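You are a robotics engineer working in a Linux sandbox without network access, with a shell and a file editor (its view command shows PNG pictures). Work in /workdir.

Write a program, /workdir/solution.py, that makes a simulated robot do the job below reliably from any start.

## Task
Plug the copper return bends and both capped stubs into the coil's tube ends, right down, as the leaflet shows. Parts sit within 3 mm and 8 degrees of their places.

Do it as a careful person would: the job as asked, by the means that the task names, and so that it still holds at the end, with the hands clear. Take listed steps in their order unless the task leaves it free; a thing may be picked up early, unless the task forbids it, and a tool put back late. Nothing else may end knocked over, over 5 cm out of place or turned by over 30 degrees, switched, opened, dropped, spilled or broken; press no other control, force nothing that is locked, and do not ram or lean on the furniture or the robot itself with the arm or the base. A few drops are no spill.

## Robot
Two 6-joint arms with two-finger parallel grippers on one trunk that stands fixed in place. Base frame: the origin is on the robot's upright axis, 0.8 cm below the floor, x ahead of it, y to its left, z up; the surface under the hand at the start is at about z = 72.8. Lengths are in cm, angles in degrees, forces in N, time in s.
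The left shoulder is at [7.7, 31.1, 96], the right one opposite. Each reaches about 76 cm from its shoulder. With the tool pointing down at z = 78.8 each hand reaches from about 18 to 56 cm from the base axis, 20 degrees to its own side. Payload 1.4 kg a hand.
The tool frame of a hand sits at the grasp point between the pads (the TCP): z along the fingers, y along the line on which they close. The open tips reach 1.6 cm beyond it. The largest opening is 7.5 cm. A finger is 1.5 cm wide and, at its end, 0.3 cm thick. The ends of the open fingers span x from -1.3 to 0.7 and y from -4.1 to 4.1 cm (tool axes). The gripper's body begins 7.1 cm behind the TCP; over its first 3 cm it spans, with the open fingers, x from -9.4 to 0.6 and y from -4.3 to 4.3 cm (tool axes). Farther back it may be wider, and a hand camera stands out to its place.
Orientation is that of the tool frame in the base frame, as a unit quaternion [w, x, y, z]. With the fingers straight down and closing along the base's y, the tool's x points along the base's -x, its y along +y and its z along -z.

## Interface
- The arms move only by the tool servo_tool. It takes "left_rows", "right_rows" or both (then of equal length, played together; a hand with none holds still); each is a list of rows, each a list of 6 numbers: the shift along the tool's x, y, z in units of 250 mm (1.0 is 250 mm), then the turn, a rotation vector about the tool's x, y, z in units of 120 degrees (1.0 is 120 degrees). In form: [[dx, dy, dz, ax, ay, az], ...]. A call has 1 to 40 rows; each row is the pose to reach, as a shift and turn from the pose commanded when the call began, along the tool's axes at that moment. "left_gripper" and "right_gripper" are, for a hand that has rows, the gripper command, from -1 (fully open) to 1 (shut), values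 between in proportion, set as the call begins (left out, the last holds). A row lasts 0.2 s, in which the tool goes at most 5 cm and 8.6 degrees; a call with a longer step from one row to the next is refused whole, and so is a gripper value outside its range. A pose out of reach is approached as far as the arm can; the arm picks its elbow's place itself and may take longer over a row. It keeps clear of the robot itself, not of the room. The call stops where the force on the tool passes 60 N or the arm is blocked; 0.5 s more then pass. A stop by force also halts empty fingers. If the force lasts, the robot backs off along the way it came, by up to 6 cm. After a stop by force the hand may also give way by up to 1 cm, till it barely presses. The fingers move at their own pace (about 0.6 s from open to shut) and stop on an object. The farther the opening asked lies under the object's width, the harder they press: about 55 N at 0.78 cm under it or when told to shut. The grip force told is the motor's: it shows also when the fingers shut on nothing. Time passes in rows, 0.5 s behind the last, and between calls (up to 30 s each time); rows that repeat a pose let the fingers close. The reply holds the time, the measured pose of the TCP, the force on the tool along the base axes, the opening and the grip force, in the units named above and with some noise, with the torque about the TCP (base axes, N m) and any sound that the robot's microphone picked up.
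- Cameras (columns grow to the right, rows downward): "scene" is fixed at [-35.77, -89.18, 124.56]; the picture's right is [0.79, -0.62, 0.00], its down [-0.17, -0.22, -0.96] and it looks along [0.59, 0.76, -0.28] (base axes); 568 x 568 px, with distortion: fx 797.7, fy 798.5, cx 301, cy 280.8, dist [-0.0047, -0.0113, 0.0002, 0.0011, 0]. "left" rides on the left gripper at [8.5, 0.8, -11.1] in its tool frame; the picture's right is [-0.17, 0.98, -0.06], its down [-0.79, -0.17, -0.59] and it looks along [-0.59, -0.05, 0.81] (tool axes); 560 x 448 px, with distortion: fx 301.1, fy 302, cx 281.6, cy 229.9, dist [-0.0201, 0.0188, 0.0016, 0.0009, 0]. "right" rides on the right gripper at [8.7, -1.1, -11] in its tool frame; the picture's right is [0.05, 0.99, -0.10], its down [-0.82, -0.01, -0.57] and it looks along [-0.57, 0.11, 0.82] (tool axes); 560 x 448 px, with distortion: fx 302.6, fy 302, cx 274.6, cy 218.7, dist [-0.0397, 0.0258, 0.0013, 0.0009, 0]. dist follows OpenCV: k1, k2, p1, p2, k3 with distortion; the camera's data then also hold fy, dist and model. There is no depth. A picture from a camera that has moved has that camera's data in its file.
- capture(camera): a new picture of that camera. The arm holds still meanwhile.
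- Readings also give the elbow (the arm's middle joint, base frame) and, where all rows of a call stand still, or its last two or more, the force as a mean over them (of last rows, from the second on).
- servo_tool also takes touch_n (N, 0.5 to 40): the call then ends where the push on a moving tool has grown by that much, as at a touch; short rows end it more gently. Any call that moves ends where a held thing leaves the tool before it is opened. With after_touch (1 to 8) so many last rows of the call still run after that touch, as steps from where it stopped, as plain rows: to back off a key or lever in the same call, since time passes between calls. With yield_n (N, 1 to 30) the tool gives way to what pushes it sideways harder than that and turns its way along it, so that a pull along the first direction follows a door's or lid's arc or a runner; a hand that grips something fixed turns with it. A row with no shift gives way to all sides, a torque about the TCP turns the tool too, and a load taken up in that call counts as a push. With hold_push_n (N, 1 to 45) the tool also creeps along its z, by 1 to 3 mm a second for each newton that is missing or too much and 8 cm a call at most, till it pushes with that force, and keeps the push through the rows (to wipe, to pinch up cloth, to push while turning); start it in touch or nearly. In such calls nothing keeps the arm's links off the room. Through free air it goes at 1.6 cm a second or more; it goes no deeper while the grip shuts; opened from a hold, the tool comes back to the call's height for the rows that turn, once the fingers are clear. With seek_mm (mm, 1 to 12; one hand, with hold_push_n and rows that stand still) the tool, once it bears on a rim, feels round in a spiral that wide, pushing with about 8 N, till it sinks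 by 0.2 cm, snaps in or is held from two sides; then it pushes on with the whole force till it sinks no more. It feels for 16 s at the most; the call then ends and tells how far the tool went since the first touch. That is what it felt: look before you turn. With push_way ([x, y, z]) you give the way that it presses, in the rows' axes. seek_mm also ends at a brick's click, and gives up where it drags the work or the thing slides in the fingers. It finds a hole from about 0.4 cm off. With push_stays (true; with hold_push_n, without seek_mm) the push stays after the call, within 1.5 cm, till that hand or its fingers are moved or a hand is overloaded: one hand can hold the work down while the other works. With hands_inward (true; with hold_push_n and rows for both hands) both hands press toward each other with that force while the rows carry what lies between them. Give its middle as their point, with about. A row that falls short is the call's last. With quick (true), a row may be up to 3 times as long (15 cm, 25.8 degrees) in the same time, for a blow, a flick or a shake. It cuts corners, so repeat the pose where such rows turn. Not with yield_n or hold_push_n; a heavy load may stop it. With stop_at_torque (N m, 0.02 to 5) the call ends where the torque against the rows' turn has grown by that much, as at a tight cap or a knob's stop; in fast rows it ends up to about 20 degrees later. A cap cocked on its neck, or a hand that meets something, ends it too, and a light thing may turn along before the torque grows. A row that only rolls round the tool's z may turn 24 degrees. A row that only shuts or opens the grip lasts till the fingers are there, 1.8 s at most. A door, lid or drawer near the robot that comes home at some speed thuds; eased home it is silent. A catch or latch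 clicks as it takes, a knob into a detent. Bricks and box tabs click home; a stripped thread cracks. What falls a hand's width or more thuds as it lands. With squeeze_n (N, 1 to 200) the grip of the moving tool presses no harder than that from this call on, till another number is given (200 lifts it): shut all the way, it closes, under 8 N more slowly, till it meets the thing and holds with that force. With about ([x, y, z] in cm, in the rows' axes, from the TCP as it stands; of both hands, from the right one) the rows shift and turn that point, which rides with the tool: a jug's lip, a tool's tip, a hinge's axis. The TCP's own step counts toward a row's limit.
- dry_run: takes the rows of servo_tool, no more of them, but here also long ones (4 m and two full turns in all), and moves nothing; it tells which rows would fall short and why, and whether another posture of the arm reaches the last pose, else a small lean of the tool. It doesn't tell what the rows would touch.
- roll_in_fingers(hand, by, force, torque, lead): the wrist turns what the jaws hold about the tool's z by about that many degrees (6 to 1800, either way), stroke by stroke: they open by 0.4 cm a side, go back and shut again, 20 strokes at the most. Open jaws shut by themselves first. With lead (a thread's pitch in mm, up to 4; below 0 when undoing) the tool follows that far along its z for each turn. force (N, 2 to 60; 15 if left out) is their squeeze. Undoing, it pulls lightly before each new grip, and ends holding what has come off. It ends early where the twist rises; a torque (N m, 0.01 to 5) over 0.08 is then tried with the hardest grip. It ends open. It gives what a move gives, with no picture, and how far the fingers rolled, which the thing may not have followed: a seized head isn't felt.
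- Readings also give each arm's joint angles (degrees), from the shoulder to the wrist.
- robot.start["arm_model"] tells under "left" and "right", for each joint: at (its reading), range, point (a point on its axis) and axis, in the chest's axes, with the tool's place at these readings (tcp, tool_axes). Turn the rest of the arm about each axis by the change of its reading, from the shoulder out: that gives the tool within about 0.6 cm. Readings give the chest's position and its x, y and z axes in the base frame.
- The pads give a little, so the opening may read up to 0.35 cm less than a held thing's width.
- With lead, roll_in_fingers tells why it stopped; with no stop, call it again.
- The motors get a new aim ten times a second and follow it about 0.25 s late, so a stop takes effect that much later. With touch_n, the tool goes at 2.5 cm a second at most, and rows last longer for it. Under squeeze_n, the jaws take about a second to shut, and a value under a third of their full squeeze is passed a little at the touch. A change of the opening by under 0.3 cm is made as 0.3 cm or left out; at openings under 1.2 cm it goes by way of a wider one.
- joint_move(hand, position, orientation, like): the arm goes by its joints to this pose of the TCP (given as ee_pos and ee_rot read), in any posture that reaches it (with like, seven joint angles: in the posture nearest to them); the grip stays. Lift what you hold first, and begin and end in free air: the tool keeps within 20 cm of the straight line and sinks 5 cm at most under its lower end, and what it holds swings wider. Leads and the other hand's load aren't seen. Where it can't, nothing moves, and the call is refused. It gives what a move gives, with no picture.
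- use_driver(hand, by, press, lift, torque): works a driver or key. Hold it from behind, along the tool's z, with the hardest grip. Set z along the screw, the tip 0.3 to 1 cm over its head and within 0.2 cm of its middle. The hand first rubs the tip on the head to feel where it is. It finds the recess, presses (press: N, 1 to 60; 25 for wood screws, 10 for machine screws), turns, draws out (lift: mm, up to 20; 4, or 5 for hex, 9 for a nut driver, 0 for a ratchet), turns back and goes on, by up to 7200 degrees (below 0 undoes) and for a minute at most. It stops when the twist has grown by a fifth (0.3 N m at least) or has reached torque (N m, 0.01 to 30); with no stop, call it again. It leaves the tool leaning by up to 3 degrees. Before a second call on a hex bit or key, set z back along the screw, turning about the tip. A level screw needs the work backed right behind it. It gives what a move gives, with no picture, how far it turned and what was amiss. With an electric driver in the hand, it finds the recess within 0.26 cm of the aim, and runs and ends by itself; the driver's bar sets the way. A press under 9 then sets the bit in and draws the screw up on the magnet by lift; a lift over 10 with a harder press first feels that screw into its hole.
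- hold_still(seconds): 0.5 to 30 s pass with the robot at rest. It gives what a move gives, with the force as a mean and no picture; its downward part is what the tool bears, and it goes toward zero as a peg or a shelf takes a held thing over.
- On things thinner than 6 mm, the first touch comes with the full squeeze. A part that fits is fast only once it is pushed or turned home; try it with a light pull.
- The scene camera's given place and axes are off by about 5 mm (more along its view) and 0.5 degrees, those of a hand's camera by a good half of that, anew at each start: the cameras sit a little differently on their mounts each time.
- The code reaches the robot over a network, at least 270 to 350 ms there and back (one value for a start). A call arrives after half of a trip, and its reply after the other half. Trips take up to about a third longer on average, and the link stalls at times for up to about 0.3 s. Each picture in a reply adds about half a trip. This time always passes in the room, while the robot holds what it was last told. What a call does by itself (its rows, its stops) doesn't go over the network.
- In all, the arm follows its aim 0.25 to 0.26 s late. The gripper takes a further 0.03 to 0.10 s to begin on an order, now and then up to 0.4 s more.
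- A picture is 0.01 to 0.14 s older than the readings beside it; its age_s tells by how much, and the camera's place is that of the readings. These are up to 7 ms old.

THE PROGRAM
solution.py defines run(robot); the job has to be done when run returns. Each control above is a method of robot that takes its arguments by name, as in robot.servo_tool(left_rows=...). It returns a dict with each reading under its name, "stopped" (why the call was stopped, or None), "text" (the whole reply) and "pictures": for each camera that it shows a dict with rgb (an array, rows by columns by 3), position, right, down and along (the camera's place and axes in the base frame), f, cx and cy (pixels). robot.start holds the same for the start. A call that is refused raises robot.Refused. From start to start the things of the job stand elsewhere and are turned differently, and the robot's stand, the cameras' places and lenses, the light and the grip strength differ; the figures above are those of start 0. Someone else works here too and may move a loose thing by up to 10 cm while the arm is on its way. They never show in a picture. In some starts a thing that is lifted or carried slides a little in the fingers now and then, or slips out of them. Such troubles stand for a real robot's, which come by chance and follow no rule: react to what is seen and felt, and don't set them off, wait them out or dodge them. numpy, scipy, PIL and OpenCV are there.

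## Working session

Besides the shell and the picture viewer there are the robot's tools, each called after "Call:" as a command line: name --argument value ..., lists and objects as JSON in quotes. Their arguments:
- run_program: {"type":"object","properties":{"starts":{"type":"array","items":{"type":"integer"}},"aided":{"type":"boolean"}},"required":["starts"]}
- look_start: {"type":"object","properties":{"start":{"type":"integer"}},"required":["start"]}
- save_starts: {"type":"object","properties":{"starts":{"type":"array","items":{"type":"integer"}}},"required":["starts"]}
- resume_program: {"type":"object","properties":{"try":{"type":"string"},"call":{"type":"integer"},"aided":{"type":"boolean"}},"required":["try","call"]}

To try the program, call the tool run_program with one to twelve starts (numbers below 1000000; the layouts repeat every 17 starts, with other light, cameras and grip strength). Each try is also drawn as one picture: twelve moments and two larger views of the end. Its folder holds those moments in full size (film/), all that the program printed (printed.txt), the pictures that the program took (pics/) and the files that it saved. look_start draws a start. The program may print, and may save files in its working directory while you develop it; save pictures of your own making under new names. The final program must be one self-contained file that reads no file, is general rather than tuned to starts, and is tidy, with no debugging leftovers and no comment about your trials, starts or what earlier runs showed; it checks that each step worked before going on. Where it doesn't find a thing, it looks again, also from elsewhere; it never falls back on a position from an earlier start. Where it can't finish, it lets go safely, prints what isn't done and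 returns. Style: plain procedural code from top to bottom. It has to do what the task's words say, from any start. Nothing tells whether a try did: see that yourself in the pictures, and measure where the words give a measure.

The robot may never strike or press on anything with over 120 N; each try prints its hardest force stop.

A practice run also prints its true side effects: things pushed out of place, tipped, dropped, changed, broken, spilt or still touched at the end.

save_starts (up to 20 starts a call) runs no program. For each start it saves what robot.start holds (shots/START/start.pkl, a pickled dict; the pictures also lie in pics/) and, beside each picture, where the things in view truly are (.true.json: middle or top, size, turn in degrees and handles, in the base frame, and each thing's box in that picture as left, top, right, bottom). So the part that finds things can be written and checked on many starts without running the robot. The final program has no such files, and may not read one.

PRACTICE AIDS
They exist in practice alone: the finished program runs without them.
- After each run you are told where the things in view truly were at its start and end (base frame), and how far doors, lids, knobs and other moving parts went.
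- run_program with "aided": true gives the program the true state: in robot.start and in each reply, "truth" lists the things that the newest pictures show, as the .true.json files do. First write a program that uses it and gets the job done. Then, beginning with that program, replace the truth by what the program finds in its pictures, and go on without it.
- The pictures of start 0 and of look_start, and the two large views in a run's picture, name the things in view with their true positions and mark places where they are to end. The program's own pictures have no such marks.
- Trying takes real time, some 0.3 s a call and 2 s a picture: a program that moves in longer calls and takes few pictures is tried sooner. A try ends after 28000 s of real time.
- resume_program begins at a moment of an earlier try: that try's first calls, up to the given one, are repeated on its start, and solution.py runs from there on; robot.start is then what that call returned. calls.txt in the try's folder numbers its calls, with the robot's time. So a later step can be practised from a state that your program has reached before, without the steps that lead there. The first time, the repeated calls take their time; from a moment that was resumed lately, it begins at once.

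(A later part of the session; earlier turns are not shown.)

```bash
cd /workdir && cat src/g_handle.py
```

```text
# ---------------------------------------------------------------- picking up and putting down

def set_loose(job, parts, changed):
    """Replaces the list of loose parts; the grips on those near the change have to be thought over."""
    job["loose"] = parts
    for part in parts:
        if norm(gap(part["pose"], changed["pose"])[:3]) < 14:
            part.pop("holds", None)


def let_go(arm, kind):
    """Takes the load off the arm, opens the fingers a little and draws them back."""
    arm["held"] = None
    play(arm, [arm["joints"]] * 3, WIDTH[kind] + GAPE)
    glide(arm, backed(tool_pose(arm), 4))


def sight_loose(job, arm, part, pose, width):
    """A loose part's pose, corrected across the line of sight by a new picture; None if it is not seen near there."""
    view, kind, others = snap(arm), part["kind"], all_but(job, part)
    eye = view["camera"][:3, 3]
    ray = carry(pose, [0, 0, 2]) - eye
    nearer = [other for other in others if norm(carry(other["pose"], [0, 0, 2]) - eye) < norm(ray)]
    view["hand"] = np.maximum(view["hand"], cv2.dilate(cover(view, nearer), np.ones((17, 17), np.uint8)))
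    if not showing([view], kind, pose):         # out of sight, so the grip has to tell
        return pose
    doubt = spread(width, 0.2)
    doubt[:3, :3] -= 0.998 * width ** 2 * np.outer(unit(ray), unit(ray))
    for tries, least in ((1, 0.7), (12, 0.45), (1, 0.45)):
        seen, share = sight_part([view], kind, pose, doubt, others, tries)
        say("part", tries, deg(gap(seen, pose))[[0, 1, 2, 5]], share, keep("pick", kind, [view], seen))
        if share > least and norm(seen[:3, 3] - part["pose"][:3, 3]) < 0.9:
            return seen
    return None


def approach(job, arm, part, pose, grip):
    """Brings the open fingers round a part, looking at it again and again on the way in; gives its pose as seen."""
    others, lying = obstacles(job, arm), abs(pose[2, 2]) < 0.35 and not on_coil(part)
    for distance in (10, 4, 1.8, 0):
        goal = reach(arm, backed(pose @ grip, distance), margin=3.0)
        if distance < 4:
            glide(arm, backed(pose @ grip, distance))
        elif distance == 4 or (goal is not None and clearance(dict(arm, opening=3.5), goal, others) > 2):
            travel(arm, goal, others, WIDTH[part["kind"]] + GAPE)
        else:
            continue
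        seen = sight_loose(job, arm, part, pose, 0.3 if distance > 3 else 0.15)
        if seen is not None:
            pose = seen
        elif distance > 3:
            raise Setback("a part is not where it was seen")
        if distance < (4 if lying else 1):
            weight = np.diag([1 if lying else 0.6, 1, 0.3, 1, 1, 2]) @ block_diag(*[(pose @ grip)[:3, :3].T] * 2)
            say("  near", distance, deg(gap(inv(backed(pose @ grip, distance)) @ tool_pose(arm), np.eye(4)))[:3])
            trim(arm, np.eye(4), backed(pose @ grip, distance), weight, 0.14, 3)
    if lying:                           # the fingertips have to reach the ground beside it
        bow(arm, TOUCH)
        play(arm, [arm["joints"]] * 3, WIDTH[part["kind"]] + 0.45)
        bow(arm, 1.4 * TOUCH)
    else:
        relax(arm)
    return pose


def pick(job, arm, part, pose, grip):
    """Takes a part, sees by the opening that it is held, and lifts it."""
    make_room(job, arm)
    part["doubt"] += 1                  # should this fail, the part has to be found afresh
    kind, pose = part["kind"], approach(job, arm, part, pose, grip)
    play(arm, [arm["command"]] * 4, 0)
    say("grip", arm["opening"], deg(gap(inv(pose @ grip) @ tool_pose(arm), np.eye(4))))
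    if abs(arm["opening"] - WIDTH[kind]) > 0.5:
        let_go(arm, kind)
        raise Setback("a grip missed its part")
    set_loose(job, [other for other in job["loose"] if other is not part], part)
    arm["held"], lifted = dict(kind=kind, pose=inv(grip)), raised(tool_pose(arm), LIFT)
    if pose[2, 2] > 0.5:
        pull(arm)
    glide(arm, lifted)


def spare_place(job, arm):
    """A free pose on the board for the held part, at best one from which it can be taken straight to its seat."""
    kind, others, options = arm["held"]["kind"], obstacles(job, arm), []
    steady = [pose for pose in rests(kind) if oddness(raised(pose, BOARD)) < 0.04]
    for trial in range(2500):
        if trial < 1000:
            like = alike(kind, steady[RANDOM.integers(len(steady)) * (kind == "bend" or trial % 2)])
            pose = like[RANDOM.integers(len(like))]
        elif len(options) < 3:          # the hand cannot set it down flat, so it may tip over the last bit
            tool = turn("z", RANDOM.uniform(0, 360)) @ turn("y", RANDOM.uniform(-30, 30)) @ DOWN
            pose = raised(resting(kind, tool @ arm["held"]["pose"][:3, :3]), trial / 1000 - 1)
        else:
            break
        place = [*RANDOM.uniform((-13, -16), (-7, 16)), BOARD]
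        part = dict(kind=kind, pose=moved(pose, place), doubt=int(trial >= 1000))
        balls = thing_balls([part])
        if cdist(balls[:, :3], others[:, :3]).min() > 3 and -13 < balls[:, 0].min() and balls[:, 0].max() < -6.5:
            cost = strain(arm, part["pose"] @ inv(arm["held"]["pose"]), kind, others, LIFT, tight=True)
            options += [(cost + 100 * oddness(part["pose"]) + abs(balls[:, 0].mean() + 9), part)] * bool(cost < np.inf)
    if not options:
        raise Setback("there is no place to put the part down")
    seat = seat_holds(job, open_seats(job)[0])
    options = sorted(options, key=lambda option: option[0])[:40:4]
    return min(options, key=lambda option: option[0] + min(60, (pick_holds(job, option[1]) + seat).min()))[1]


def lift_off(arm):
    """Takes the held part straight up from the tube ends, if it is down there."""
    x, y, z = held_pose(arm)[:3, 3]
    if abs(x) < 5 and abs(y) < 17 and z < HOVER - SEAT - 1:
        lifted = raised(tool_pose(arm), HOVER - SEAT - z)
        if z < 0:
            pull(arm)
        glide(arm, lifted)


def put_down(job, arm):
    """Sets the held part down on the board."""
    lift_off(arm)
    make_room(job, arm)
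    part = spare_place(job, arm)
    tool = part["pose"] @ inv(arm["held"]["pose"])
    say("PUT", part["pose"][:3, 3], part["pose"][2, 2])
    travel(arm, reach(arm, raised(tool, LIFT), margin=2.4), obstacles(job, arm))
    glide(arm, raised(tool, 0.15))
    bow(arm, TOUCH)
    relax(arm)
    set_loose(job, job["loose"] + [part], part)
    let_go(arm, part["kind"])


# ---------------------------------------------------------------- plugging in

def two_views(job, things):
    """A picture from each hand, located by the tube ends in it; one that shows too few of them counts for less."""
    views = [snap(arm) for arm in job["arms"]]
    for arm, view in zip(job["arms"], views):
        masked = dict(view, hand=with_partner(arm, view))
        seen = sight_coil(arm, masked, things)
        view["camera"], view["slack"] = masked["camera"], 0 if seen else 4
        say(view.update(seen=seen and (round(float(seen["share"]), 2), seen["count"])))
    return [dict(view, hand=with_partner(arm, view)) for arm, view in zip(job["arms"], views)]


def sight_held(job, arm, anew=False):
    """Measures how the part sits in the fingers, anew or from how it sat before; tells whether it was made out."""
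    kind, seated, axes = arm["held"]["kind"], job["seated"], block_diag(*[tool_pose(arm)[:3, :3]] * 2)
    views = two_views(job, seated + [dict(kind=kind, pose=held_pose(arm))])
    doubt = axes @ spread((0.5, 0.2, 0.5), (5, 10, 5)) @ axes.T if anew else spread(0.1, 1.5)
    pose, share = sight_part(views, kind, held_pose(arm), doubt, seated, 24 if anew else 1)
    if anew and share < 0.7:
        pose, share = sight_part(views, kind, pose, spread(0.8, 30), seated, 80)
    say("held", deg(gap(pose, held_pose(arm))), share, [v["seen"] for v in views], keep("held", kind, views, pose))
    made_out = share > (0.55 if anew else 0.3)
    if made_out:
        arm["held"]["pose"] = inv(tool_pose(arm)) @ pose
    return made_out


def seat_for(job, arm, seat):
    """That like pose of the seat which suits the grip as it is now; once over the seat, one that is little turned."""
    others, poses, now = thing_balls([CUPS] + all_but(job)), alike(seat["kind"], seat["pose"]), held_pose(arm)
    costs = [strain(arm, pose @ inv(arm["held"]["pose"]), seat["kind"], others, LIFT, tight=True)
             + 8 * norm(gap(pose, now)[3:]) * (now[2, 3] > 0) for pose in poses]
    if min(costs) == np.inf:
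        raise Setback("the part sits badly in the fingers")
    return poses[np.argmin(costs)]


def hover(job, arm, seat):
    """Holds the part over its seat and measures it there, helped by the other hand's camera; gives its goal."""
    goal, measured = seat_for(job, arm, seat), False
    for slope, swing in ((68, 0), (60, 20), (60, -20), (45, 30), (45, -30), (68, 0)):
        off, tool = gap(held_pose(arm), raised(goal, HOVER - 0.5)), goal @ inv(arm["held"]["pose"])
        above = [reach(arm, raised(tool, height), margin=2.4) for height in np.linspace(HOVER, LIFT, 3)]
        coming = [joints for joints in above + [reach(arm, backed(tool, back), margin=0) for back in (0, 4)]
                  if joints is not None]
        if norm(off[:3]) > 2.5 or norm(off[3:]) > 0.2:
            make_room(job, arm)
            travel(arm, coming[0], obstacles(job, arm))
        elif measured:
            return goal
        view = look_at(job, arm["partner"], goal[:3, 3] + [0, 0, 3], 0, slope, 25, swing, coming[-2:])
        measured = view and track_coil(job, arm["partner"], view) and sight_held(job, arm, anew=True)
        goal = seat_for(job, arm, seat)
    seat["holds"][int(arm["side"] == "right")] += 10            # this arm may block the view, so the other is to try
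    raise Setback("the held part could not be measured")


def align(job, arm, goal):
    """Sets the part's ends on the line along which the shoulder will lower them onto the goal."""
    for _ in range(4):
        sight_held(job, arm)
        rider = arm["held"]["pose"]
        x, y, z = point_jacobian(arm, rider[:3, 3])[:3, 1]
        weight = block_diag([[1, 0, -x / z], [0, 1, -y / z]], [0, 0, PITCH / 2 * (arm["held"]["kind"] == "bend")])
        say("  off", weight @ gap(held_pose(arm), goal), deg(gap(held_pose(arm), goal))[2:5])
        if norm(weight @ gap(goal, held_pose(arm))) < 0.09:
            return
        trim(arm, rider, goal, weight, 0.055, 5)


def insert(job, arm, goal, nudge):
    """Lowers the part onto the tube ends and pushes it home; tells whether it went in."""
    glide(arm, raised(goal, SEAT + 0.9) @ inv(arm["held"]["pose"]))
    align(job, arm, moved(goal, [*nudge, SEAT]))
    bow(arm, (held_pose(arm)[2, 3] + 0.9) / -coil_jacobian(arm, arm["joints"])[2, 1], 5)
    for force in (0, 8, 14, 21, 30):
        if force:
            push(arm, force)
            relax(arm)
        sight_held(job, arm)
        off = gap(held_pose(arm), goal)
        say("  push", force, deg(off), true_off(arm, goal))
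        if norm(off[:2]) > (0.25 if off[2] > SEAT - 0.3 else 0.7) or (force and off[2] > SEAT - 0.1):
            return False                # it stands beside the tube ends or on their rims
        if force and off[2] < 0.18:
            break
    return off[2] < 0.5


def filled(job, seat, views):
    """Whether the pictures show a part that sits right down in a seat."""
    kind, things = seat["kind"], [other for other in job["seated"] if other is not seat]
    pose, share = sight_part(views, kind, seat["pose"], spread((0.05, 0.05, 0.3), 1.5), things, 6)
    say("  check", seat["holes"], share, deg(gap(pose, seat["pose"])), true_off(job["arms"][0], seat["pose"], kind), keep("check", kind, views, pose))
    return share > 0.65 and abs(pose[2, 3] + SEAT) < 0.3


def inspect(job):
    """Looks over the coil from both sides and notes anew which seats are filled; gives the pictures."""
    views = [view for arm in job["arms"] for view in coil_views(job, arm)]
    job["seated"] = [seat for seat in job["seated"] if filled(job, seat, views)]
    while open_seats(job) and filled(job, open_seats(job)[0], views):
        job["seated"].append(open_seats(job)[0])
    return views


def plug(job, arm, seat):
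    """Plugs the held part in, lets go of it and sees that it stays."""
    for nudge in ((0, 0), (0, 0), (0.16, 0), (-0.16, 0), (0, 0.16), (0, -0.16)):
        if insert(job, arm, hover(job, arm, seat), nudge):
            break
        lift_off(arm)
    else:
        raise Setback("the part would not go in")
    job["seated"].append(seat)
    let_go(arm, seat["kind"])
    if not filled(job, seat, two_views(job, job["seated"])):
        raise Setback("a part may not sit in its place")
```

```bash
cd /workdir && cat src/f_plan.py src/h_run.py
```

```text
# ---------------------------------------------------------------- choosing parts and grips

def make_grip(kind, pitch, inset, cost, roll=0, along=0):
    """The tool's pose in the part's frame.

    The tool is pitched about its closing line, rolled about the tube and led along the arc by these angles;
    the part lies by inset behind the fingertips.
    """
    rotation, centre = turn("y", roll) @ turn("z", 90) @ DOWN @ turn("y", -pitch), frame(place=(0, 0, LEG))
    contact = FINGER[2] * [1, 0, 1] - inset * np.array([0.55, 0, 0.83])
    on_top = frame(rotation, [0, 0, GRIP_HEIGHT[kind]] - rotation @ contact)
    grip = dict(pose=centre @ frame(turn("x", along)) @ inv(centre) @ on_top, cost=cost)
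    say(grip.update(name=(roll, pitch, along, round(float(inset), 1))))
    return grip


def bend_grips():
    """Grips on the top of a standing bend, and grips from the side for one that lies."""
    grips = []
    for pitch, sign in product(range(-18, 58, 15), (1, -1)):
        slant, cost = np.cos(np.radians(pitch - 33)), ((pitch - 12) / 30) ** 2
        grips += [make_grip("bend", pitch, (1.35 - roll / 160) / slant, cost + roll / 25, sign * roll)
                  for roll in (0, 24, 36, 48, 60, 75)[sign < 0:]]
        cost += 4 * (pitch < 10)
        grips += [make_grip("bend", pitch, depth / slant, cost + extra + abs(along) / 50, sign * roll, along)
                  for roll, depth, extra in ((90, 0.5, 4), (79, 0.35, 7)) for along in (0, 22, -22, 44, -44, 62, -62)]
    return grips


def stub_grips(kind):
    """Deep grips from above, shallow ones that reach farther, and grips from the side for a stub that lies."""
    kinds = ((range(-8, 70, 8), 1.45, 0), (range(16, 57, 8), 0.55, 3), ([72, 80, 88, 96, *range(-128, -70, 8)], 0.8, 0))
    return [make_grip(kind, pitch, inset, extra + min(((pitch - 16) / 30) ** 2, 6))
            for pitches, inset, extra in kinds for pitch in pitches]


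GRIPS = dict(bend=bend_grips(), yellow=stub_grips("yellow"), blue=stub_grips("blue"))


def alike(kind, pose):
    """The poses in which a part looks the same."""
    return [pose @ frame(turn("z", angle)) for angle in range(0, 360, 180 if kind == "bend" else 15)]


def seat_of(step):
    """The seat that a step of the leaflet fills, with the part's pose in it."""
    kind, holes = step
    along = HOLES[holes[0]] - HOLES[holes[-1]]
    return dict(kind=kind, holes=holes, pose=frame(turn("z", np.degrees(np.arctan2(-along[0], along[1]))),
                                                   HOLES[list(holes)].mean(0) - [0, 0, SEAT]))


def strain(arm, tool, kind, others, lift, tight=False):
    """How hard it is to hold a part with the tool there, to draw back from it and to lift it; inf if impossible.

    A plan keeps margins for the part's shifting in the fingers; once it is held, things may be tight.
    """
    if tool[2, 2] > (0.4 if tight else 0.1):
        return np.inf
    balls, room, postures = hand_balls(WIDTH[kind] + GAPE), np.inf, [None]
    for distance in (0, 1.5, 4):
        free = free_space(arm, placed_balls(backed(tool, distance), balls), others)
        room = min(room, (free - (0.04 if tight else 0.075) * norm(balls[:, :3], axis=1)).min() + 0.2 + 0.3 * tight)
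        if room < 0:
            return np.inf
    for pose in (tool, backed(tool, 2 if tight else 4), raised(tool, lift)):
        joints = reach(arm, pose, postures[-1], 2.5 if tight else 6)
        if joints is None or link_room(arm, joints, placed_balls(pose, balls), others) < (-0.1 if tight else 0.8):
            return np.inf
        postures.append(joints)
    inward = max(0, postures[1][0] * arm["axes"][0, 2] * -arm["sign"])
    sight = carry(tool, np.linspace(arm["mount"][:3, 3], (0, 0, 1), 14))
    blind = (cdist(sight, others[:, :3]) < others[:, 3] + 1.0).any()
    stiff = sum(reach(arm, frame(turn(axis, angle) @ tool[:3, :3], tool[:3, 3]), postures[1], 3) is None
                for axis, angle in product("xyz", (-10, 10)))
    limit = min(leeway(arm, joints) for joints in postures[1:])
    return 0.35 / (room + 0.15) + 25 / limit + inward ** 2 + 3 * blind + 1.5 * stiff


def holds(job, thing, round_it, lift):
    """The strain of each arm with each grip on a part or seat; tight grips count only where there are no others.

    It is noted on the thing, along with the like pose that suits each of them best.
    """
    kind, poses, others = thing["kind"], alike(thing["kind"], thing["pose"]), thing_balls([CUPS] + round_it)
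    for tight in (False, True):
        if "holds" not in thing:
            table = np.array([[[strain(arm, pose @ grip["pose"], kind, others, lift, tight) for pose in poses]
                               for grip in GRIPS[kind]] for arm in job["arms"]])
            if tight or table.min() < np.inf:
                thing["holds"], thing["likes"] = table.min(2) + 10 * tight, np.array(poses)[table.argmin(2)]
    return thing["holds"]


def pick_holds(job, part):
    """The cost of taking a loose part, for each arm and grip."""
    return holds(job, part, all_but(job, part), LIFT) + [grip["cost"] for grip in GRIPS[part["kind"]]]


def seat_holds(job, seat):
    """The cost of filling a seat after those before it, for each arm and grip."""
    return holds(job, seat, job["seats"][:STEPS.index((seat["kind"], seat["holes"]))] + job["seated"], HOVER)


def choose(job, chance):
    """The arm, the part, its like pose and the grip for the next seat, such that the later seats get parts too.

    Some chance varies the choice.  Also tells whether that grip serves at the seat or has to be changed on the way.
    """
    kind = open_seats(job)[0]["kind"]
    parts = [part for part in job["loose"] if part["kind"] == kind]
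    parts = list(filter(on_coil, parts)) or parts
    if not parts:
        raise Setback("no part for the next place was found")
    picks = np.array([pick_holds(job, part) + part["doubt"] for part in parts])
    picks += chance * RANDOM.random(picks.shape)
    seats = np.array([seat_holds(job, seat) for seat in open_seats(job) if seat["kind"] == kind])
    costs = picks + np.minimum(seats, 60)[:, None]
    best = np.minimum(costs.min((2, 3)), 100)
    best[0] += 1000 * (best[0] == 100)
    chosen = linear_sum_assignment(best[:len(parts)])[1][0]
    if best[0, chosen] > 100:
        raise Setback("no part can be gripped")
    side, grip = np.unravel_index(costs[0, chosen].argmin(), seats[0].shape)
    part = parts[chosen]
    say("PLAN", len(job["seated"]), kind, job["arms"][side]["side"], part["pose"][:3, 3].round(), round(part["pose"][2, 2], 1), GRIPS[kind][grip]["name"], picks[chosen, side, grip] - GRIPS[kind][grip]["cost"], seats[0, side, grip])
    return job["arms"][side], part, part["likes"][side, grip], GRIPS[kind][grip]["pose"], seats[0, side, grip] < 60


# ---------------------------------------------------------------- the job

def take_stock(job, views, before):
    """Finds the loose parts: first those seen before, then those plainly at rest, then strays, then doubtful ones."""
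    job["loose"] = find_again(views, before, job["seated"])
    for _ in range(2):
        job["loose"] += find_parts(views, all_but(job)) if missing(job) else []
    job["loose"] = [part for part in job["loose"] if part["doubt"] < 1.5 and sunk(part["kind"], part["pose"]) < 0.6]
    if missing(job):
        guesses = [guess for guess in guess_parts(views, all_but(job), BRUSHES + 9) if guess[1] in missing(job)]
        for _, kind, pose in thinned(guesses, 3, 6):
            job["loose"] += find_stray(views, kind, pose, all_but(job)) if kind in missing(job) else []
        job["loose"] += find_parts(views, all_but(job)) if missing(job) else []
    for arm in job["arms"]:             # the hands go near the brushes only for a part that has fallen there
        arm["fence"] = max([BRUSHES] + [part["pose"][0, 3] + 8 for part in job["loose"] if part["pose"][0, 3] > 5.5])
    say("FOUND", *[(p["kind"][0], p["pose"][:3, 3].round(1).tolist(), round(float(p["pose"][2, 2]), 2), round(float(p["share"]), 2)) for p in job["loose"]], keep_survey(job, views))


def survey(job):
    """Finds anew which seats are filled and where the loose parts lie, looking farther while some are missing."""
    overview, views, before = inspect(job), [], job["loose"]
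    for looks in (SIDE_VIEWS, WIDER_VIEWS):
        if not open_seats(job):
            return
        views += [view for arm in job["arms"][::-1] for view in scan(job, arm, looks)]
        take_stock(job, views, before)
        if not missing(job):
            return
    seat = open_seats(job)[0]
    job["loose"] += find_stray(overview, seat["kind"], raised(seat["pose"], 0.3), all_but(job))


def work(job, chance):
    """Goes on with the job from whatever state it is in."""
    for arm in job["arms"]:
        if arm["held"]:
            put_down(job, arm)
    survey(job)
    regrips = 0
    while open_seats(job):
        arm, part, pose, grip, direct = choose(job, chance)
        pick(job, arm, part, pose, grip)
        if direct:
            plug(job, arm, open_seats(job)[0])
            chance = regrips = 0
        else:
            put_down(job, arm)
            regrips += 1
        if regrips > 3:
            raise Setback("no grip was found that serves at the seat")
        if not direct and job["loose"][-1]["doubt"]:
            survey(job)
    inspect(job)
    if open_seats(job):
        raise Setback("a part does not sit in its place")


def finish(job):
    """Sets down what is still held and takes the hands clear."""
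    for _ in range(4):
        troubles = []
        for arm in sorted(job["arms"], key=lambda arm: not arm["held"]):
            try:
                if arm["held"]:
                    put_down(job, arm)
                park(job, arm)
            except Setback as trouble:
                troubles.append(f"The {arm['side']} hand is not clear: {trouble}.")
        if not troubles:
            return
    print(*troubles)


def run(robot):
    """Works until all parts are in; after a setback it looks round afresh and goes on."""
    left, right = make_arm(robot, "left"), make_arm(robot, "right")
    left["partner"], right["partner"] = right, left
    job = dict(arms=[left, right], loose=[], seated=[], seats=[seat_of(step) for step in STEPS])
    setbacks = []
    while len(setbacks) < 16 and setbacks.count(len(job["seated"])) < 6:
        try:
            work(job, 2 * max(0, setbacks.count(len(job["seated"])) - 0.5))
            break
        except (Setback, robot.Refused, np.linalg.LinAlgError) as trouble:
            print(f"Setback with {len(job['seated'])} parts in: {trouble}.")
            say("SETBACK", trouble)
            setbacks.append(len(job["seated"]))
    finish(job)
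    for seat in open_seats(job):
        print(f"Not done: {NAMES[seat['kind']]} in tube ends {seat['holes']}.")
    print(f"{len(job['seated'])} of {len(STEPS)} parts are in place.")
```

```bash
cd /workdir && cat src/a_base.py
```

```text
"""Plugs the return bends and the capped stubs into the evaporator coil.

All places are kept in the coil's frame: the origin lies amid the rims of the tube ends, x points to the back row,
y to the left and z up.  Its unit is 1/3.6 of the tube pitch, about a centimetre.  Each arm learns from its own
pictures of the coil where that frame is, how large the unit is and how far its joints are off.
"""
from itertools import product

import cv2
import numpy as np
from numpy.linalg import inv, norm, solve
from scipy import ndimage
from scipy.linalg import block_diag
from scipy.optimize import linear_sum_assignment
from scipy.sparse.csgraph import dijkstra
from scipy.spatial.distance import cdist
from scipy.spatial.transform import Rotation

# ---------------------------------------------------------------- shapes and figures

PITCH, CUP_RADIUS, CUP_HEIGHT = 3.6, 0.77, 1.51
HOLES = np.array([[row * PITCH * 3 ** 0.5 / 4, (3.5 - row / 4 - i) * PITCH, 0] for row in (-1, 1) for i in range(8)])
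STEPS = [("bend", (9, 10)), ("bend", (11, 12)), ("bend", (13, 14)),          # the leaflet's order: back row,
         ("bend", (1, 2)), ("bend", (3, 4)), ("bend", (5, 6)),               # front row,
         ("bend", (7, 15)), ("blue", (8,)), ("yellow", (0,))]                # crossover, outlet stub, inlet stub
NAMES = dict(bend="return bend", blue="blue capped outlet stub", yellow="yellow capped inlet stub")
TUBE, SEAT = 0.565, 1.1                                                      # a part's radius; how deep it goes in
BRAZE, LEG, APEX = 1.26, 1.34, 3.14                                          # heights on a bend: ring, arc, arc's top
BENCH, BOARD, RACK = LEVELS = -13.4, -12.5, -11.5                            # heights of the tops
BENCH_EDGE, BRUSHES, STRIP = -17.2, 8, (-12, 1.5)                            # in x; parts are carried over the strip
BOXES = np.array([[(-3.5, -15.6, BOARD), (3.5, 15.6, -CUP_HEIGHT)],          # finned block
                  [(-3.9, -16.4, BOARD), (3.9, 16.4, -4.2)],                 # its end brackets
                  [(-4.8, -16.4, BOARD), (4.8, 16.4, BOARD + 0.6)],          # its foot
                  [(-15.1, -28.3, BENCH), (5.6, 28.3, BOARD)],               # job board
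                  [(-14.0, 19.3, BOARD), (4.5, 26.8, RACK)],                 # racks
                  [(-14.0, -26.8, BOARD), (4.5, -19.3, RACK)]])
COPPER, YELLOW, BLUE, PLAIN = range(4)
PROFILES = {                                                                 # from, to, radius, radius, colour
    "yellow": [(0, 0.95, TUBE, TUBE, COPPER), (0.95, 1.4, 0.6, 0.6, PLAIN), (1.4, 2.05, TUBE, TUBE, COPPER),
               (2.05, 2.55, TUBE, 0.9, PLAIN), (2.55, 4.95, 0.9, 0.9, COPPER), (4.95, 5.6, 0.9, 0.4, PLAIN),
               (5.6, 6.9, 0.57, 0.57, YELLOW)],
    "blue": [(0, 0.95, TUBE, TUBE, COPPER), (0.95, 1.4, 0.6, 0.6, PLAIN), (1.4, 4.35, TUBE, TUBE, COPPER),
             (4.35, 5.65, 1.15, 1.15, PLAIN), (5.65, 6.9, 0.93, 0.93, BLUE)]}
GRIP_HEIGHT = dict(bend=APEX, yellow=4.0, blue=4.5)
WIDTH = dict(bend=2 * TUBE, yellow=1.75, blue=2.2)
GAPE, LIFT, HOVER = 1.2, 2.5, 4.5                                            # spare opening; heights over rest and seat
FINGER = np.array([(0.80, 2.21, -5.40), (0.68, 0.74, -1.59), (0.65, 0.16, 1.60),       # outline, y from the pad
                   (-0.35, -0.05, 1.11), (-1.72, -0.03, -0.28), (-4.57, 0.16, -3.51)])
FINGER_BALLS = np.array([(0.4, 0.1, 1.35, 0.25), (-0.25, 0.1, 1.0, 0.22), (0.35, 0.25, 0.3, 0.3),     # x, y, z, radius
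                         (-0.9, 0.15, 0.3, 0.22), (-1.6, 0.15, -0.4, 0.25), (0.25, 0.4, -1.0, 0.4),
                         (-3.0, 0.2, -2.0, 0.35), (-1.2, 0.35, -1.7, 0.4), (0.1, 0.6, -2.5, 0.6),
                         (-4.5, 0.3, -3.8, 0.5), (-2.3, 0.7, -4.0, 0.8), (-0.1, 0.9, -4.1, 0.9),
                         (-6.5, 0.5, -5.3, 0.7), (-8.7, 0.5, -6.3, 0.9), (-0.4, 1.1, -5.8, 1.3)])
BODY_BALLS = np.array([(x, y, -9, 2.8) for x in (-7.2, -4.4, -1.6) for y in (-2.3, 2.3)] +
                      [(-4.5, 0, -13, 3.7), (-4.5, 0, -17, 4), (3.5, 0, -12.5, 1.8), (9, 0, -12, 3)])
JOINTS = [0, 1, 3, 4, 5, 6]
STIFFNESS = np.array([80, 80, 80, 10, 10, 10.0])                             # N m / rad
FRICTION = np.radians([0.3, 1.3, 1.0, 0.85, 0.8, 0.7])
TOUCH = np.radians(0.6)                                                      # a bow of the shoulder that only touches
RELUCTANCE = [900, 1e6, 150, 3, 3, 3]                                        # to use a joint for fine moves
BACKLASH = np.radians([0.3, 0.1, 0.05, 0.1, 0.17, 0.17])
# An arm's errors: the coil's place, turn and scale, five joint offsets, three sags, three shares of the backlash.
# They are fitted to pictures before any work; the place given here only points the first look straight ahead.
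USUAL_ERRORS = np.r_[50, 0, 85.5, 0, 0, 0, 1.02, np.zeros(5), 0.08, 0.05, 0.35, 0.8, 0.9, 0.8]
ERROR_WIDTHS = np.r_[30, 30, 1.5, 0.3, 0.3, 30, 0.05, 1.2, 1.2, 3, 3, 3, 0.04, 0.06, 0.3, 0.3, 0.5, 0.5]
ROW_UNITS = np.repeat([25, np.radians(120)], 3)
COIL_VIEWS = [(2, 30, 35, 27), (2, 10, 60, 25), (2, -20, 45, 26), (3, -45, 30, 22),    # y, twist, slope, distance
              (4, -75, 45, 20), (8, -95, 15, 21), (5, 65, 25, 22), (3, 95, 45, 21)]
SIDE_VIEWS = [(-10, 3, 0, 38, 0), (-10, 8, 40, 10, 0), (-10, 13, 80, 30, 50),          # x, y, twist, slope, swing
              (-6, 26, 50, 42, 55), (-4, 27, 0, 2, 0), (-7, 27, 0, 50, 0), (-6, 26, -70, 38, -60)]
WIDER_VIEWS = [(-8, 38, 0, 45, -20), (-6, 38, 30, 10, 0), (4, 34, 0, 35, 25), (6, 24, 0, 25, -35), (6, 20, 0, 8, 0),
               (-12, 18, 0, 45, -45), (-10, 0, 0, 45, -35), (-9, 5, 0, 50, 35)]
DOWN = np.diag([-1.0, 1, -1])
RANDOM = np.random.default_rng(0)


class Setback(Exception):
    """A step did not work out."""


# ---------------------------------------------------------------- poses

def unit(v):
    """Vectors scaled to length 1."""
    return v / (norm(v, axis=-1, keepdims=True) + 1e-12)


def spin(vector):
    """The matrix of a rotation vector."""
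    return cv2.Rodrigues(np.asarray(vector, float))[0]


def turn(axis, degrees):
    """The matrix of a turn about x, y or z."""
    return spin(np.eye(3)["xyz".index(axis)] * np.radians(degrees))


def frame(rotation=np.eye(3), place=(0, 0, 0)):
    """A pose as a 4 by 4 matrix."""
    pose = np.eye(4)
    pose[:3, :3], pose[:3, 3] = rotation, place
    return pose


def squared(matrix):
    """The rotation nearest to a matrix."""
    u, _, v = np.linalg.svd(matrix)
    return u @ v


def carry(pose, points):
    """Points given in a pose's own frame, as seen from outside."""
    return np.asarray(points) @ pose[:3, :3].T + pose[:3, 3]


def gap(pose, other):
    """The shift and rotation vector that lead from other to pose."""
    return np.r_[pose[:3, 3] - other[:3, 3], Rotation.from_matrix(pose[:3, :3] @ other[:3, :3].T).as_rotvec()]


def moved(pose, by):
    """The pose after a shift and, if six numbers are given, a rotation about its own origin."""
    return frame(spin(by[3:]) @ pose[:3, :3] if len(by) > 3 else pose[:3, :3], pose[:3, 3] + by[:3])


def raised(pose, height):
    """The pose, higher by so much."""
    return moved(pose, [0, 0, height])


def backed(pose, distance):
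    """The pose, drawn back along its own z."""
    return pose @ frame(place=(0, 0, -distance))


def spread(shift, degrees):
    """The covariance of a pose from its widths in place and in angle."""
    return np.diag(np.r_[np.broadcast_to(shift, 3), np.broadcast_to(np.radians(degrees), 3)] ** 2)


# ---------------------------------------------------------------- the arms' kinematics

def read_pose(reply, side):
    """The tool's pose in the base frame, as a reply tells it."""
    w, x, y, z = reply[side + "_ee_rot"]
    return frame(Rotation.from_quat([x, y, z, w]).as_matrix(), reply[side + "_ee_pos"])


def camera_pose(picture):
    """The camera's pose in the base frame, as a picture tells it."""
    return frame(squared(np.c_[picture["right"], picture["down"], picture["along"]]), picture["position"])


def make_arm(robot, side):
    """An arm's record: its build, its camera's mount, its state and what it has learned of its errors."""
    start = robot.start
    model = start["arm_model"][side]
    chest = frame(squared(np.array(start["chest axes"]).T), start["chest position"])
    at = np.radians(model["at"])[JOINTS]
    tool = chest @ frame(squared(np.array(model["tool_axes"]).T), model["tcp"])
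    picture = start["pictures"].get(side) or robot.capture(camera=side)["pictures"][side]
    mount = inv(tool) @ camera_pose(picture)
    friction = np.array([FRICTION, FRICTION])
    return dict(robot=robot, side=side, sign=1 if side == "left" else -1, at=at, tool=tool,
                points=carry(chest, np.array(model["point"])[JOINTS]), range=np.radians(model["range"])[JOINTS],
                axes=unit(np.array(model["axis"])[JOINTS] @ chest[:3, :3].T),
                told_mount=mount, mount=mount, fingers_seen=False, friction=friction, stiction=1.4 * friction,
                command=at, adrift=False, joints=at, play=np.zeros(6), opening=start[side + "_opening"], held=None,
                sightings=[], errors=USUAL_ERRORS.copy(), fix=np.zeros(6), fence=BRUSHES)


def forward(arm, joints):
    """The tool's pose in the base frame, its Jacobian and a point of each joint."""
    rotation, shift = np.eye(3), np.zeros(3)
    axes, points = np.empty((6, 3)), np.empty((6, 3))
    for i, change in enumerate(joints - arm["at"]):
        axes[i], points[i] = rotation @ arm["axes"][i], rotation @ arm["points"][i] + shift
        rotation = rotation @ spin(arm["axes"][i] * change)
        shift = points[i] - rotation @ arm["points"][i]
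    pose = frame(rotation, shift) @ arm["tool"]
    lever = pose[:3, 3] - points
    swing = axes[:, [1, 2, 0]] * lever[:, [2, 0, 1]] - axes[:, [2, 0, 1]] * lever[:, [1, 2, 0]]
    return pose, np.vstack([swing.T, axes.T]), points


def link_angles(arm, joints, play, errors):
    """Where the links truly stand: the readings with their offsets, the sag under weight and the gears' play."""
    pose, jacobian, points = forward(arm, joints)
    centres = np.array([(points[1] + points[2]) / 2, (points[2] + points[3]) / 2, carry(pose, [-4.5, 0, -13])])
    outward = np.array([jacobian[4, 1], -jacobian[3, 1], 0])
    weights = np.array([0.13, 0.09, 0.14])
    torque = np.array([weights[i:] @ ((centres[i:] - points[i + 1]) @ outward) for i in range(3)])
    slack = BACKLASH * play * np.r_[errors[15], 1, 1, 1, errors[16:18]]
    return joints + np.radians(np.r_[0, errors[7:12]] + np.r_[0, errors[12:15] * torque, 0, 0]) + slack


def to_coil(errors, pose):
    """A pose in the base frame, put into the coil's frame."""
    pose = inv(frame(spin(np.radians(errors[3:6])), errors[:3])) @ pose
    return frame(pose[:3, :3], pose[:3, 3] / errors[6])


def to_base(errors, pose):
    """A pose in the coil's frame, put into the base frame."""
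    return frame(spin(np.radians(errors[3:6])), errors[:3]) @ frame(pose[:3, :3], pose[:3, 3] * errors[6])


def tool_at(arm, joints, play=0.0):
    """The tool's true pose at these readings of the joints."""
    return to_coil(arm["errors"], forward(arm, link_angles(arm, joints, play, arm["errors"]))[0])


def tool_pose(arm):
    """The tool's pose now, corrected by the last picture."""
    return moved(tool_at(arm, arm["joints"], arm["play"]), arm["fix"])


def coil_jacobian(arm, joints):
    """How the tool shifts and turns with each joint, in the coil's frame."""
    errors = arm["errors"]
    jacobian, back = forward(arm, link_angles(arm, joints, 0.0, errors))[1], spin(-np.radians(errors[3:6]))
    return np.vstack([back @ jacobian[:3] / errors[6], back @ jacobian[3:]])


def camera_mount(arm):
    """The camera's pose on the tool, in the coil's unit."""
    return frame(arm["mount"][:3, :3], arm["mount"][:3, 3] / arm["errors"][6])


def inverse(arm, pose, joints=None):
    """Joint angles for a pose in the base frame, limits aside; None if there are none."""
    if joints is None:
        wrist = carry(pose, [-4.5, 0, -16.5]) - arm["points"][0]
        if norm(wrist) > 63:
            return None
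        joints = np.r_[np.arctan2(wrist[1], wrist[0]) * arm["axes"][0, 2], np.radians([35, 75, 40, 90, 0])]
        rest, jacobian, _ = forward(arm, joints)
        joints[5] = gap(pose, rest)[3:] @ jacobian[3:, 5]
    weight = np.array([1, 1, 1, 20, 20, 20.0])
    for _ in range(14):
        now, jacobian, _ = forward(arm, joints)
        miss = gap(pose, now) * weight
        if norm(miss) < 2e-3:
            return joints
        jacobian = jacobian * weight[:, None]
        step = solve(jacobian.T @ jacobian + 0.05 * np.eye(6), jacobian.T @ miss)
        joints = joints + step * min(1, 0.6 / np.abs(step).max())
    return None


def leeway(arm, joints):
    """Degrees to the nearest joint limit or to a stretched elbow."""
    return np.degrees(min((joints - arm["range"][:, 0]).min(), (arm["range"][:, 1] - joints).min(),
                          joints[2] - 0.3, 1.35 - abs(joints[4] - np.pi / 2)))


def reach(arm, pose, near=None, margin=5.0):
    """The readings at which the tool truly has this pose in the coil's frame; None if out of reach."""
    links = inverse(arm, to_base(arm["errors"], pose), near)
    if links is None:
        return None
    joints = 2 * links - link_angles(arm, links, 0.0, arm["errors"])
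    return joints if leeway(arm, joints) > margin else None


def note_joints(arm, joints):
    """Keeps new joint angles; the gears' play follows them and the last picture's correction fades."""
    change = joints - arm["joints"]
    arm["play"] = np.clip(arm["play"] - change / BACKLASH, -1, 1)
    arm["fix"] = arm["fix"] * np.exp(-(norm(change) / 0.5) ** 2)
    arm["joints"] = joints


def note_reply(arm, reply):
    """Keeps a reply's readings; the told pose sharpens the rounded joint angles."""
    joints = np.radians(reply[arm["side"] + "_joint angles"])[JOINTS]
    pose, jacobian, _ = forward(arm, joints)
    weight = np.array([100, 100, 100, 900, 900, 900.0])
    jacobian, miss = jacobian * weight[:, None], gap(read_pose(reply, arm["side"]), pose) * weight
    note_joints(arm, joints + solve(jacobian.T @ jacobian + 1200 ** 2 * np.eye(6), jacobian.T @ miss))
    arm["opening"] = reply[arm["side"] + "_opening"]


def pose_doubt(arm):
    """Covariance of the tool's pose as reckoned from the joints."""
    jacobian = coil_jacobian(arm, arm["joints"]) * np.radians([0.14, 0.08, 0.08, 0.15, 0.2, 0.2])
    return jacobian @ jacobian.T + spread(0.06, 0.15)


def calibrate(arm):
    """Fits the coil's place and size and the joints' errors to all sightings of the coil."""
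    def misses(errors):
        rows = []
        for seen in arm["sightings"]:
            pose = forward(arm, link_angles(arm, seen["joints"], seen["play"], errors))[0] @ arm["mount"]
            rows.append(seen["weight"] @ gap(seen["tool"], to_coil(errors, pose) @ inv(seen["mount"])))
        return np.array(rows)

    errors = arm["errors"]
    for round_ in range(4):
        miss = misses(errors)
        slope = np.array([(misses(errors + 1e-4 * e) - miss).ravel() / 1e-4 for e in np.eye(len(errors))]).T
        trust = np.repeat(1 / (1 + (miss ** 2).mean(1) / 6 * (round_ > 1)), 6)
        errors = errors - solve(slope.T @ (slope * trust[:, None]) + np.diag(ERROR_WIDTHS ** -2.0),
                                slope.T @ (trust * miss.ravel()) + (errors - USUAL_ERRORS) / ERROR_WIDTHS ** 2)
    arm["errors"], arm["fix"] = errors, np.zeros(6)
    return np.sqrt((misses(errors) ** 2).mean(1))
```

```bash
cd /workdir && for r in 130 131 134; do echo == $r; ls runs/029_start$r; cat runs/029_start$r/printed.txt; grep -n joint_move runs/029_start$r/calls.txt | cut -c1-200; wc -l runs/029_start$r/calls.txt; done; head -5 runs/029_start130/calls.txt | cut -c1-400; cat dev/pp.py
```

```text
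== 130
calls.txt
film
film.png
pics
printed.txt
solution.py
Setback with 1 parts in: the part slipped out of the fingers.
Setback with 2 parts in: the part sits badly in the fingers.
Setback with 2 parts in: the part sits badly in the fingers.
Setback with 6 parts in: no part can be gripped.
Setback with 6 parts in: no part can be gripped.
Setback with 6 parts in: no part can be gripped.
Setback with 6 parts in: no part can be gripped.
Setback with 6 parts in: no part can be gripped.
Setback with 6 parts in: no part can be gripped.
Not done: return bend in tube ends (7, 15).
Not done: blue capped outlet stub in tube ends (8,).
Not done: yellow capped inlet stub in tube ends (0,).
6 of 9 parts are in place.
171:171 348.8 s joint_move
172:172 349.9 s joint_move
662:662 1357.9 s joint_move
663:663 1359.0 s joint_move
897 runs/029_start130/calls.txt
== 131
calls.txt
film
film.png
pics
printed.txt
solution.py
Setback with 0 parts in: the part slipped out of the fingers.
Setback with 4 parts in: a part is not where it was seen.
Setback with 4 parts in: the part slipped out of the fingers.
Setback with 5 parts in: a part may not sit in its place.
9 of 9 parts are in place.
94:94 227.5 s joint_move
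95:95 228.6 s joint_move
213:213 490.4 s joint_move
214:214 491.4 s joint_move
423:423 919.7 s joint_move
424:424 920.7 s joint_move
741 runs/029_start131/calls.txt
== 134
calls.txt
film
film.png
pics
printed.txt
solution.py
Setback with 6 parts in: the held part could not be measured.
9 of 9 parts are in place.
433:433 827.0 s joint_move
434:434 828.1 s joint_move
605 runs/029_start134/calls.txt
1 4.0 s servo_tool
2 8.9 s servo_tool
3 9.3 s capture
4 12.5 s servo_tool
5 12.9 s capture
# pp.py RUN call...: pictures of a final-build run by call number
import glob,os,cv2,numpy as np,json,sys
def caps(run):
    calls=[l.split() for l in open(f'runs/{run}/calls.txt')]
    c=[int(x[0]) for x in calls if x[3]=='capture']
    p=sorted([f for f in glob.glob(f'runs/{run}/pics/*.png') if not os.path.basename(f).startswith('000')],key=lambda f:int(os.path.basename(f).split('_')[0]))
    return dict(zip(c,p))
def seeing(run,p,a,b):
    o=[]
    for c,f in caps(run).items():
        if a<=c<=b:
            j=json.load(open(f[:-3]+'json'));d=np.array(p)-j['position'];z=d@j['along']
            u,v=j['f']*(d@j['right'])/z+j['cx'],j['f']*(d@j['down'])/z+j['cy']
            if z>0 and 40<u<520 and 30<v<260: o.append((c,f))
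    return o
def sheet(fs,w=3):
    ims=[cv2.putText(cv2.imread(f),str(c),(5,440),0,1,(0,255,255),2) for c,f in fs]
    while len(ims)%w: ims.append(ims[0]*0)
    cv2.imwrite('v/a.png',np.vstack([np.hstack(ims[i:i+w]) for i in range(0,len(ims),w)]))
if __name__=='__main__':
    C=caps(sys.argv[1]);sheet([(int(c),C[int(c)]) for c in sys.argv[2:]])
```

```bash
cd /workdir && sed -n 150,180p runs/029_start130/calls.txt | tr '\n' ';'; echo; sed -n 78,100p runs/029_start131/calls.txt | tr '\n' ';'; echo; sed -n 195,220p runs/029_start131/calls.txt | tr '\n' ';'; echo; sed -n 405,428p runs/029_start131/calls.txt | tr '\n' ';'; echo;  sed -n 415,445p runs/029_start134/calls.txt | tr '\n' ';'; echo; sed -n 645,670p runs/029_start130/calls.txt | tr '\n' ';'
```

```text
150 313.2 s capture;151 315.0 s servo_tool;152 317.7 s servo_tool;153 318.0 s capture;154 318.6 s capture;155 325.0 s servo_tool;156 329.4 s servo_tool;157 329.8 s capture;158 332.5 s servo_tool;159 332.9 s capture;160 335.3 s servo_tool;161 335.7 s capture;162 338.0 s servo_tool;163 338.3 s capture;164 340.0 s servo_tool;165 341.3 s servo_tool;166 343.1 s servo_tool;167 344.4 s servo_tool;168 345.7 s servo_tool;169 347.0 s servo_tool;170 347.7 s servo_tool;171 348.8 s joint_move;172 349.9 s joint_move;173 354.0 s servo_tool;174 355.8 s servo_tool;175 356.2 s capture;176 359.4 s servo_tool;177 359.7 s capture;178 366.1 s servo_tool;179 371.2 s servo_tool;180 371.6 s capture;
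78 203.9 s capture;79 206.4 s servo_tool;80 206.7 s capture;81 209.0 s servo_tool;82 209.3 s capture;83 211.3 s servo_tool;84 211.7 s capture;85 213.4 s servo_tool;86 214.6 s servo_tool;87 216.4 s servo_tool;88 217.7 s servo_tool;89 219.0 s servo_tool;90 220.3 s servo_tool;91 221.5 s servo_tool;92 223.8 s servo_tool;93 226.4 s servo_tool;94 227.5 s joint_move;95 228.6 s joint_move;96 232.1 s servo_tool;97 234.0 s servo_tool;98 234.3 s capture;99 237.5 s servo_tool;100 237.8 s capture;
195 454.1 s servo_tool;196 455.5 s servo_tool;197 458.1 s servo_tool;198 465.5 s servo_tool;199 467.1 s servo_tool;200 473.2 s servo_tool;201 473.6 s capture;202 476.4 s servo_tool;203 476.7 s capture;204 479.2 s servo_tool;205 479.5 s capture;206 481.6 s servo_tool;207 483.5 s servo_tool;208 483.8 s capture;209 485.4 s servo_tool;210 486.9 s servo_tool;211 488.1 s servo_tool;212 489.4 s servo_tool;213 490.4 s joint_move;214 491.4 s joint_move;215 493.7 s servo_tool;216 504.1 s servo_tool;217 506.4 s servo_tool;218 507.6 s servo_tool;219 508.8 s servo_tool;220 510.2 s servo_tool;
405 875.5 s capture;406 890.3 s servo_tool;407 892.5 s servo_tool;408 898.3 s servo_tool;409 898.6 s capture;410 900.8 s servo_tool;411 901.1 s capture;412 902.8 s servo_tool;413 904.6 s servo_tool;414 904.9 s capture;415 906.6 s servo_tool;416 908.0 s servo_tool;417 909.2 s servo_tool;418 910.7 s servo_tool;419 911.9 s servo_tool;420 913.7 s servo_tool;421 916.0 s servo_tool;422 918.6 s servo_tool;423 919.7 s joint_move;424 920.7 s joint_move;425 926.6 s servo_tool;426 931.9 s servo_tool;427 932.2 s capture;428 935.3 s servo_tool;
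415 768.3 s capture;416 768.9 s capture;417 769.5 s capture;418 777.1 s servo_tool;419 779.6 s servo_tool;420 782.4 s servo_tool;421 789.1 s servo_tool;422 789.5 s capture;423 790.2 s capture;424 790.8 s capture;425 798.2 s servo_tool;426 800.7 s servo_tool;427 807.4 s servo_tool;428 807.7 s capture;429 808.4 s capture;430 809.0 s capture;431 816.4 s servo_tool;432 825.8 s servo_tool;433 827.0 s joint_move;434 828.1 s joint_move;435 832.2 s servo_tool;436 834.5 s servo_tool;437 835.7 s servo_tool;438 837.0 s servo_tool;439 838.7 s servo_tool;440 841.4 s servo_tool;441 847.6 s servo_tool;442 853.6 s servo_tool;443 854.0 s capture;444 857.7 s servo_tool;445 858.1 s capture;
645 1339.4 s servo_tool;646 1340.9 s servo_tool;647 1342.4 s servo_tool;648 1342.7 s capture;649 1343.5 s capture;650 1345.8 s servo_tool;651 1346.1 s capture;652 1346.7 s capture;653 1348.6 s servo_tool;654 1349.9 s servo_tool;655 1350.2 s capture;656 1350.8 s capture;657 1352.7 s servo_tool;658 1354.0 s servo_tool;659 1354.4 s capture;660 1355.0 s capture;661 1356.9 s servo_tool;662 1357.9 s joint_move;663 1359.0 s joint_move;664 1360.3 s servo_tool;665 1360.6 s capture;666 1361.2 s capture;667 1363.0 s servo_tool;668 1365.6 s servo_tool;669 1366.0 s capture;670 1366.5 s capture;
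```

```bash
cd /workdir && ls runs | tr '\n' ' '; echo; cat dev/devlog.py; cat dev/build.sh; grep -n "PLAN\|grip\|pull\|SETBACK\|FOUND" runs/022_start113/note.txt | head -30 | cut -c1-260
```

```text
002_start1 003_start1 005_start1 005_start14 005_start7 006_start1 007_start4 007_start5 008_start4 009_start1 009_start17 009_start7 010_start1 010_start17 010_start7 011_start17 011_start5 011_start7 012_start0 012_start10 012_start11 012_start12 012_start13 012_start14 012_start2 012_start3 012_start4 012_start6 012_start8 012_start9 013_start1 013_start14 013_start15 013_start16 013_start5 013_start7 014_start10 014_start14 014_start4 014_start7 015_start0 015_start10 015_start11 015_start12 015_start13 015_start14 015_start16 015_start3 015_start5 015_start6 015_start8 015_start9 016_start18 016_start19 016_start20 016_start21 016_start22 016_start24 016_start26 016_start27 016_start28 016_start31 016_start32 016_start34 017_start21 018_start35 018_start38 018_start39 018_start40 018_start42 018_start43 018_start44 018_start46 018_start47 018_start50 019_start51 019_start53 019_start54 019_start56 019_start57 019_start58 019_start60 019_start66 020_start100 020_start101 020_start102 020_start103 020_start104 020_start105 020_start106 020_start107 020_start108 021_start70 021_start71 021_start73 021_start74 021_start76 021_start77 021_start80 021_start82 021_start84 022_start109 022_start110 022_start111 022_start112 022_start113 022_start115 022_start116 022_start117 022_start118 023_start113 023_start115 024_start113 025_start113 026_start113 027_start113 028_start119 028_start120 028_start121 028_start122 028_start123 028_start124 028_start125 028_start126 028_start127 028_start128 029_start129 029_start130 029_start131 029_start132 029_start133 029_start134 029_start135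 029_start136 029_start137 029_start138 


# ---- dev logging
import pickle, time, traceback, zlib
np.set_printoptions(precision=2, suppress=True, linewidth=200)
LOG, NOTE, TRUTH = [], [], {}
KEPT = []
def say(*a):
    a = [x for x in a if x is not None]
    if not a or a[0] == 'guess': return
    NOTE.append(f'[{len(LOG)-1}] ' + ' '.join('%.2f' % x if isinstance(x, float) else str(x) for x in a)); open('note.txt', 'a').write(NOTE[-1] + '\n')
class Spy:
    def __init__(s, robot):
        s.r, s.start, s.Refused = robot, robot.start, robot.Refused
        LOG.append(('start', {}, robot.start, 0)); s.truth = robot.start.get('truth')
    def __getattr__(s, name):
        def call(**k):
            t = time.time()
            try: r = getattr(s.r, name)(**k)
            except s.Refused as e:
                LOG.append((name, k, str(e), 0)); say('REFUSED', name, e); raise
            LOG.append((name, k, dict(r, pictures={}), time.time() - t))
            s.truth = r.get('truth') or s.truth
            extra = [l for l in r['text'].split('\n') if not l.startswith(('left_', 'right_', 'time', 'chest', 'left joints', 'right joints', 'stop', 'head'))]
            if name != 'capture' and (r.get('stopped') or extra): say('TEXT', r.get('stopped'), extra)
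            return r
        return call
_run = run
def run(robot):
    t = time.time(); c = time.process_time()
    try: _run(Spy(robot))
    except Exception: print(traceback.format_exc()[-900:])
    finally:
        for k in KEPT:
            for v in k[3]: v['rgb'] = cv2.imdecode(v['rgb'], 1)
        pickle.dump(KEPT, open('kept.pkl', 'wb')); pickle.dump([(n, k, r if isinstance(r, str) or n in ('start', 'capture') else dict(r, pictures={}), t) for n, k, r, t in LOG], open('log.pkl', 'wb')); open('note.txt', 'w').write('\n'.join(NOTE) + '\n')
        print('calls', len(LOG), 'real', int(time.time() - t), 'cpu', int(time.process_time() - c))
def deg(g): return np.r_[g[:3],np.degrees(g[3:])]
def slim(v): return {k:v[k] for k in v if k not in('light','tones','hand')}
def tru(robot,name,near=None):
    T=[t for t in robot.truth if name in t['name']]
    if near is not None and T: T=[min(T,key=lambda t:norm(np.array(t['centre'])-near))]
    return T
def keep(tag,kind,views,pose): KEPT.append((len(LOG)-1,tag,kind,[dict(slim(v),hand=np.packbits(v['hand']>0),rgb=cv2.imencode('.png',v['rgb'])[1]) for v in views],pose))
def keep_survey(job,views):
    TRUTH['n']=TRUTH.get('n',-1)+1
    pickle.dump(([(v['side'],slim(v)) for v in views],{a['side']:{k:a[k] for k in a if k not in('robot','partner')} for a in job['arms']}),open('views%s.pkl'%(TRUTH['n'] or ''),'wb'))
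def true_off(arm,goal,kind=None):
    rb=arm['robot'];kind=kind or arm['held']['kind']
    if not rb.truth or not tru(rb,'evap'): return None
    c=tru(rb,'evap')[0];sc=c['size'][0]/32.75;C=frame(turn('z',c['yaw']+90),np.r_[c['centre'][:2],c['foot_top_z'][1]]);mid=carry(goal,[0,0,1.85 if kind=='bend' else 3.47])
    t=tru(rb,kind,carry(C,sc*mid))
    return t and 'TRUE %s %s'%(carry(inv(C),t[0]['centre'])/sc-mid,t[0]['tilt'])
#!/bin/bash
# build.sh [extra files]  -> dev solution ; build.sh final -> final solution
cd /workdir
if [ "$1" = final ]; then cat src/*.py | grep -v '^ *say(' > solution.py
else (echo 'def say(*a): pass'; cat src/*.py "$@" dev/devlog.py) > solution.py; fi
python3 -c "exec(open('solution.py').read())" && wc -l solution.py; rm -rf __pycache__grep: runs/022_start113/note.txt: No such file or directory
```

```bash
cd /workdir && python3 dev/pp.py 029_start130 157 159 161 163 175 177 && df -h /workdir | tail -1
```

```text
/dev/vda        252G   32G   51G  39% /
```

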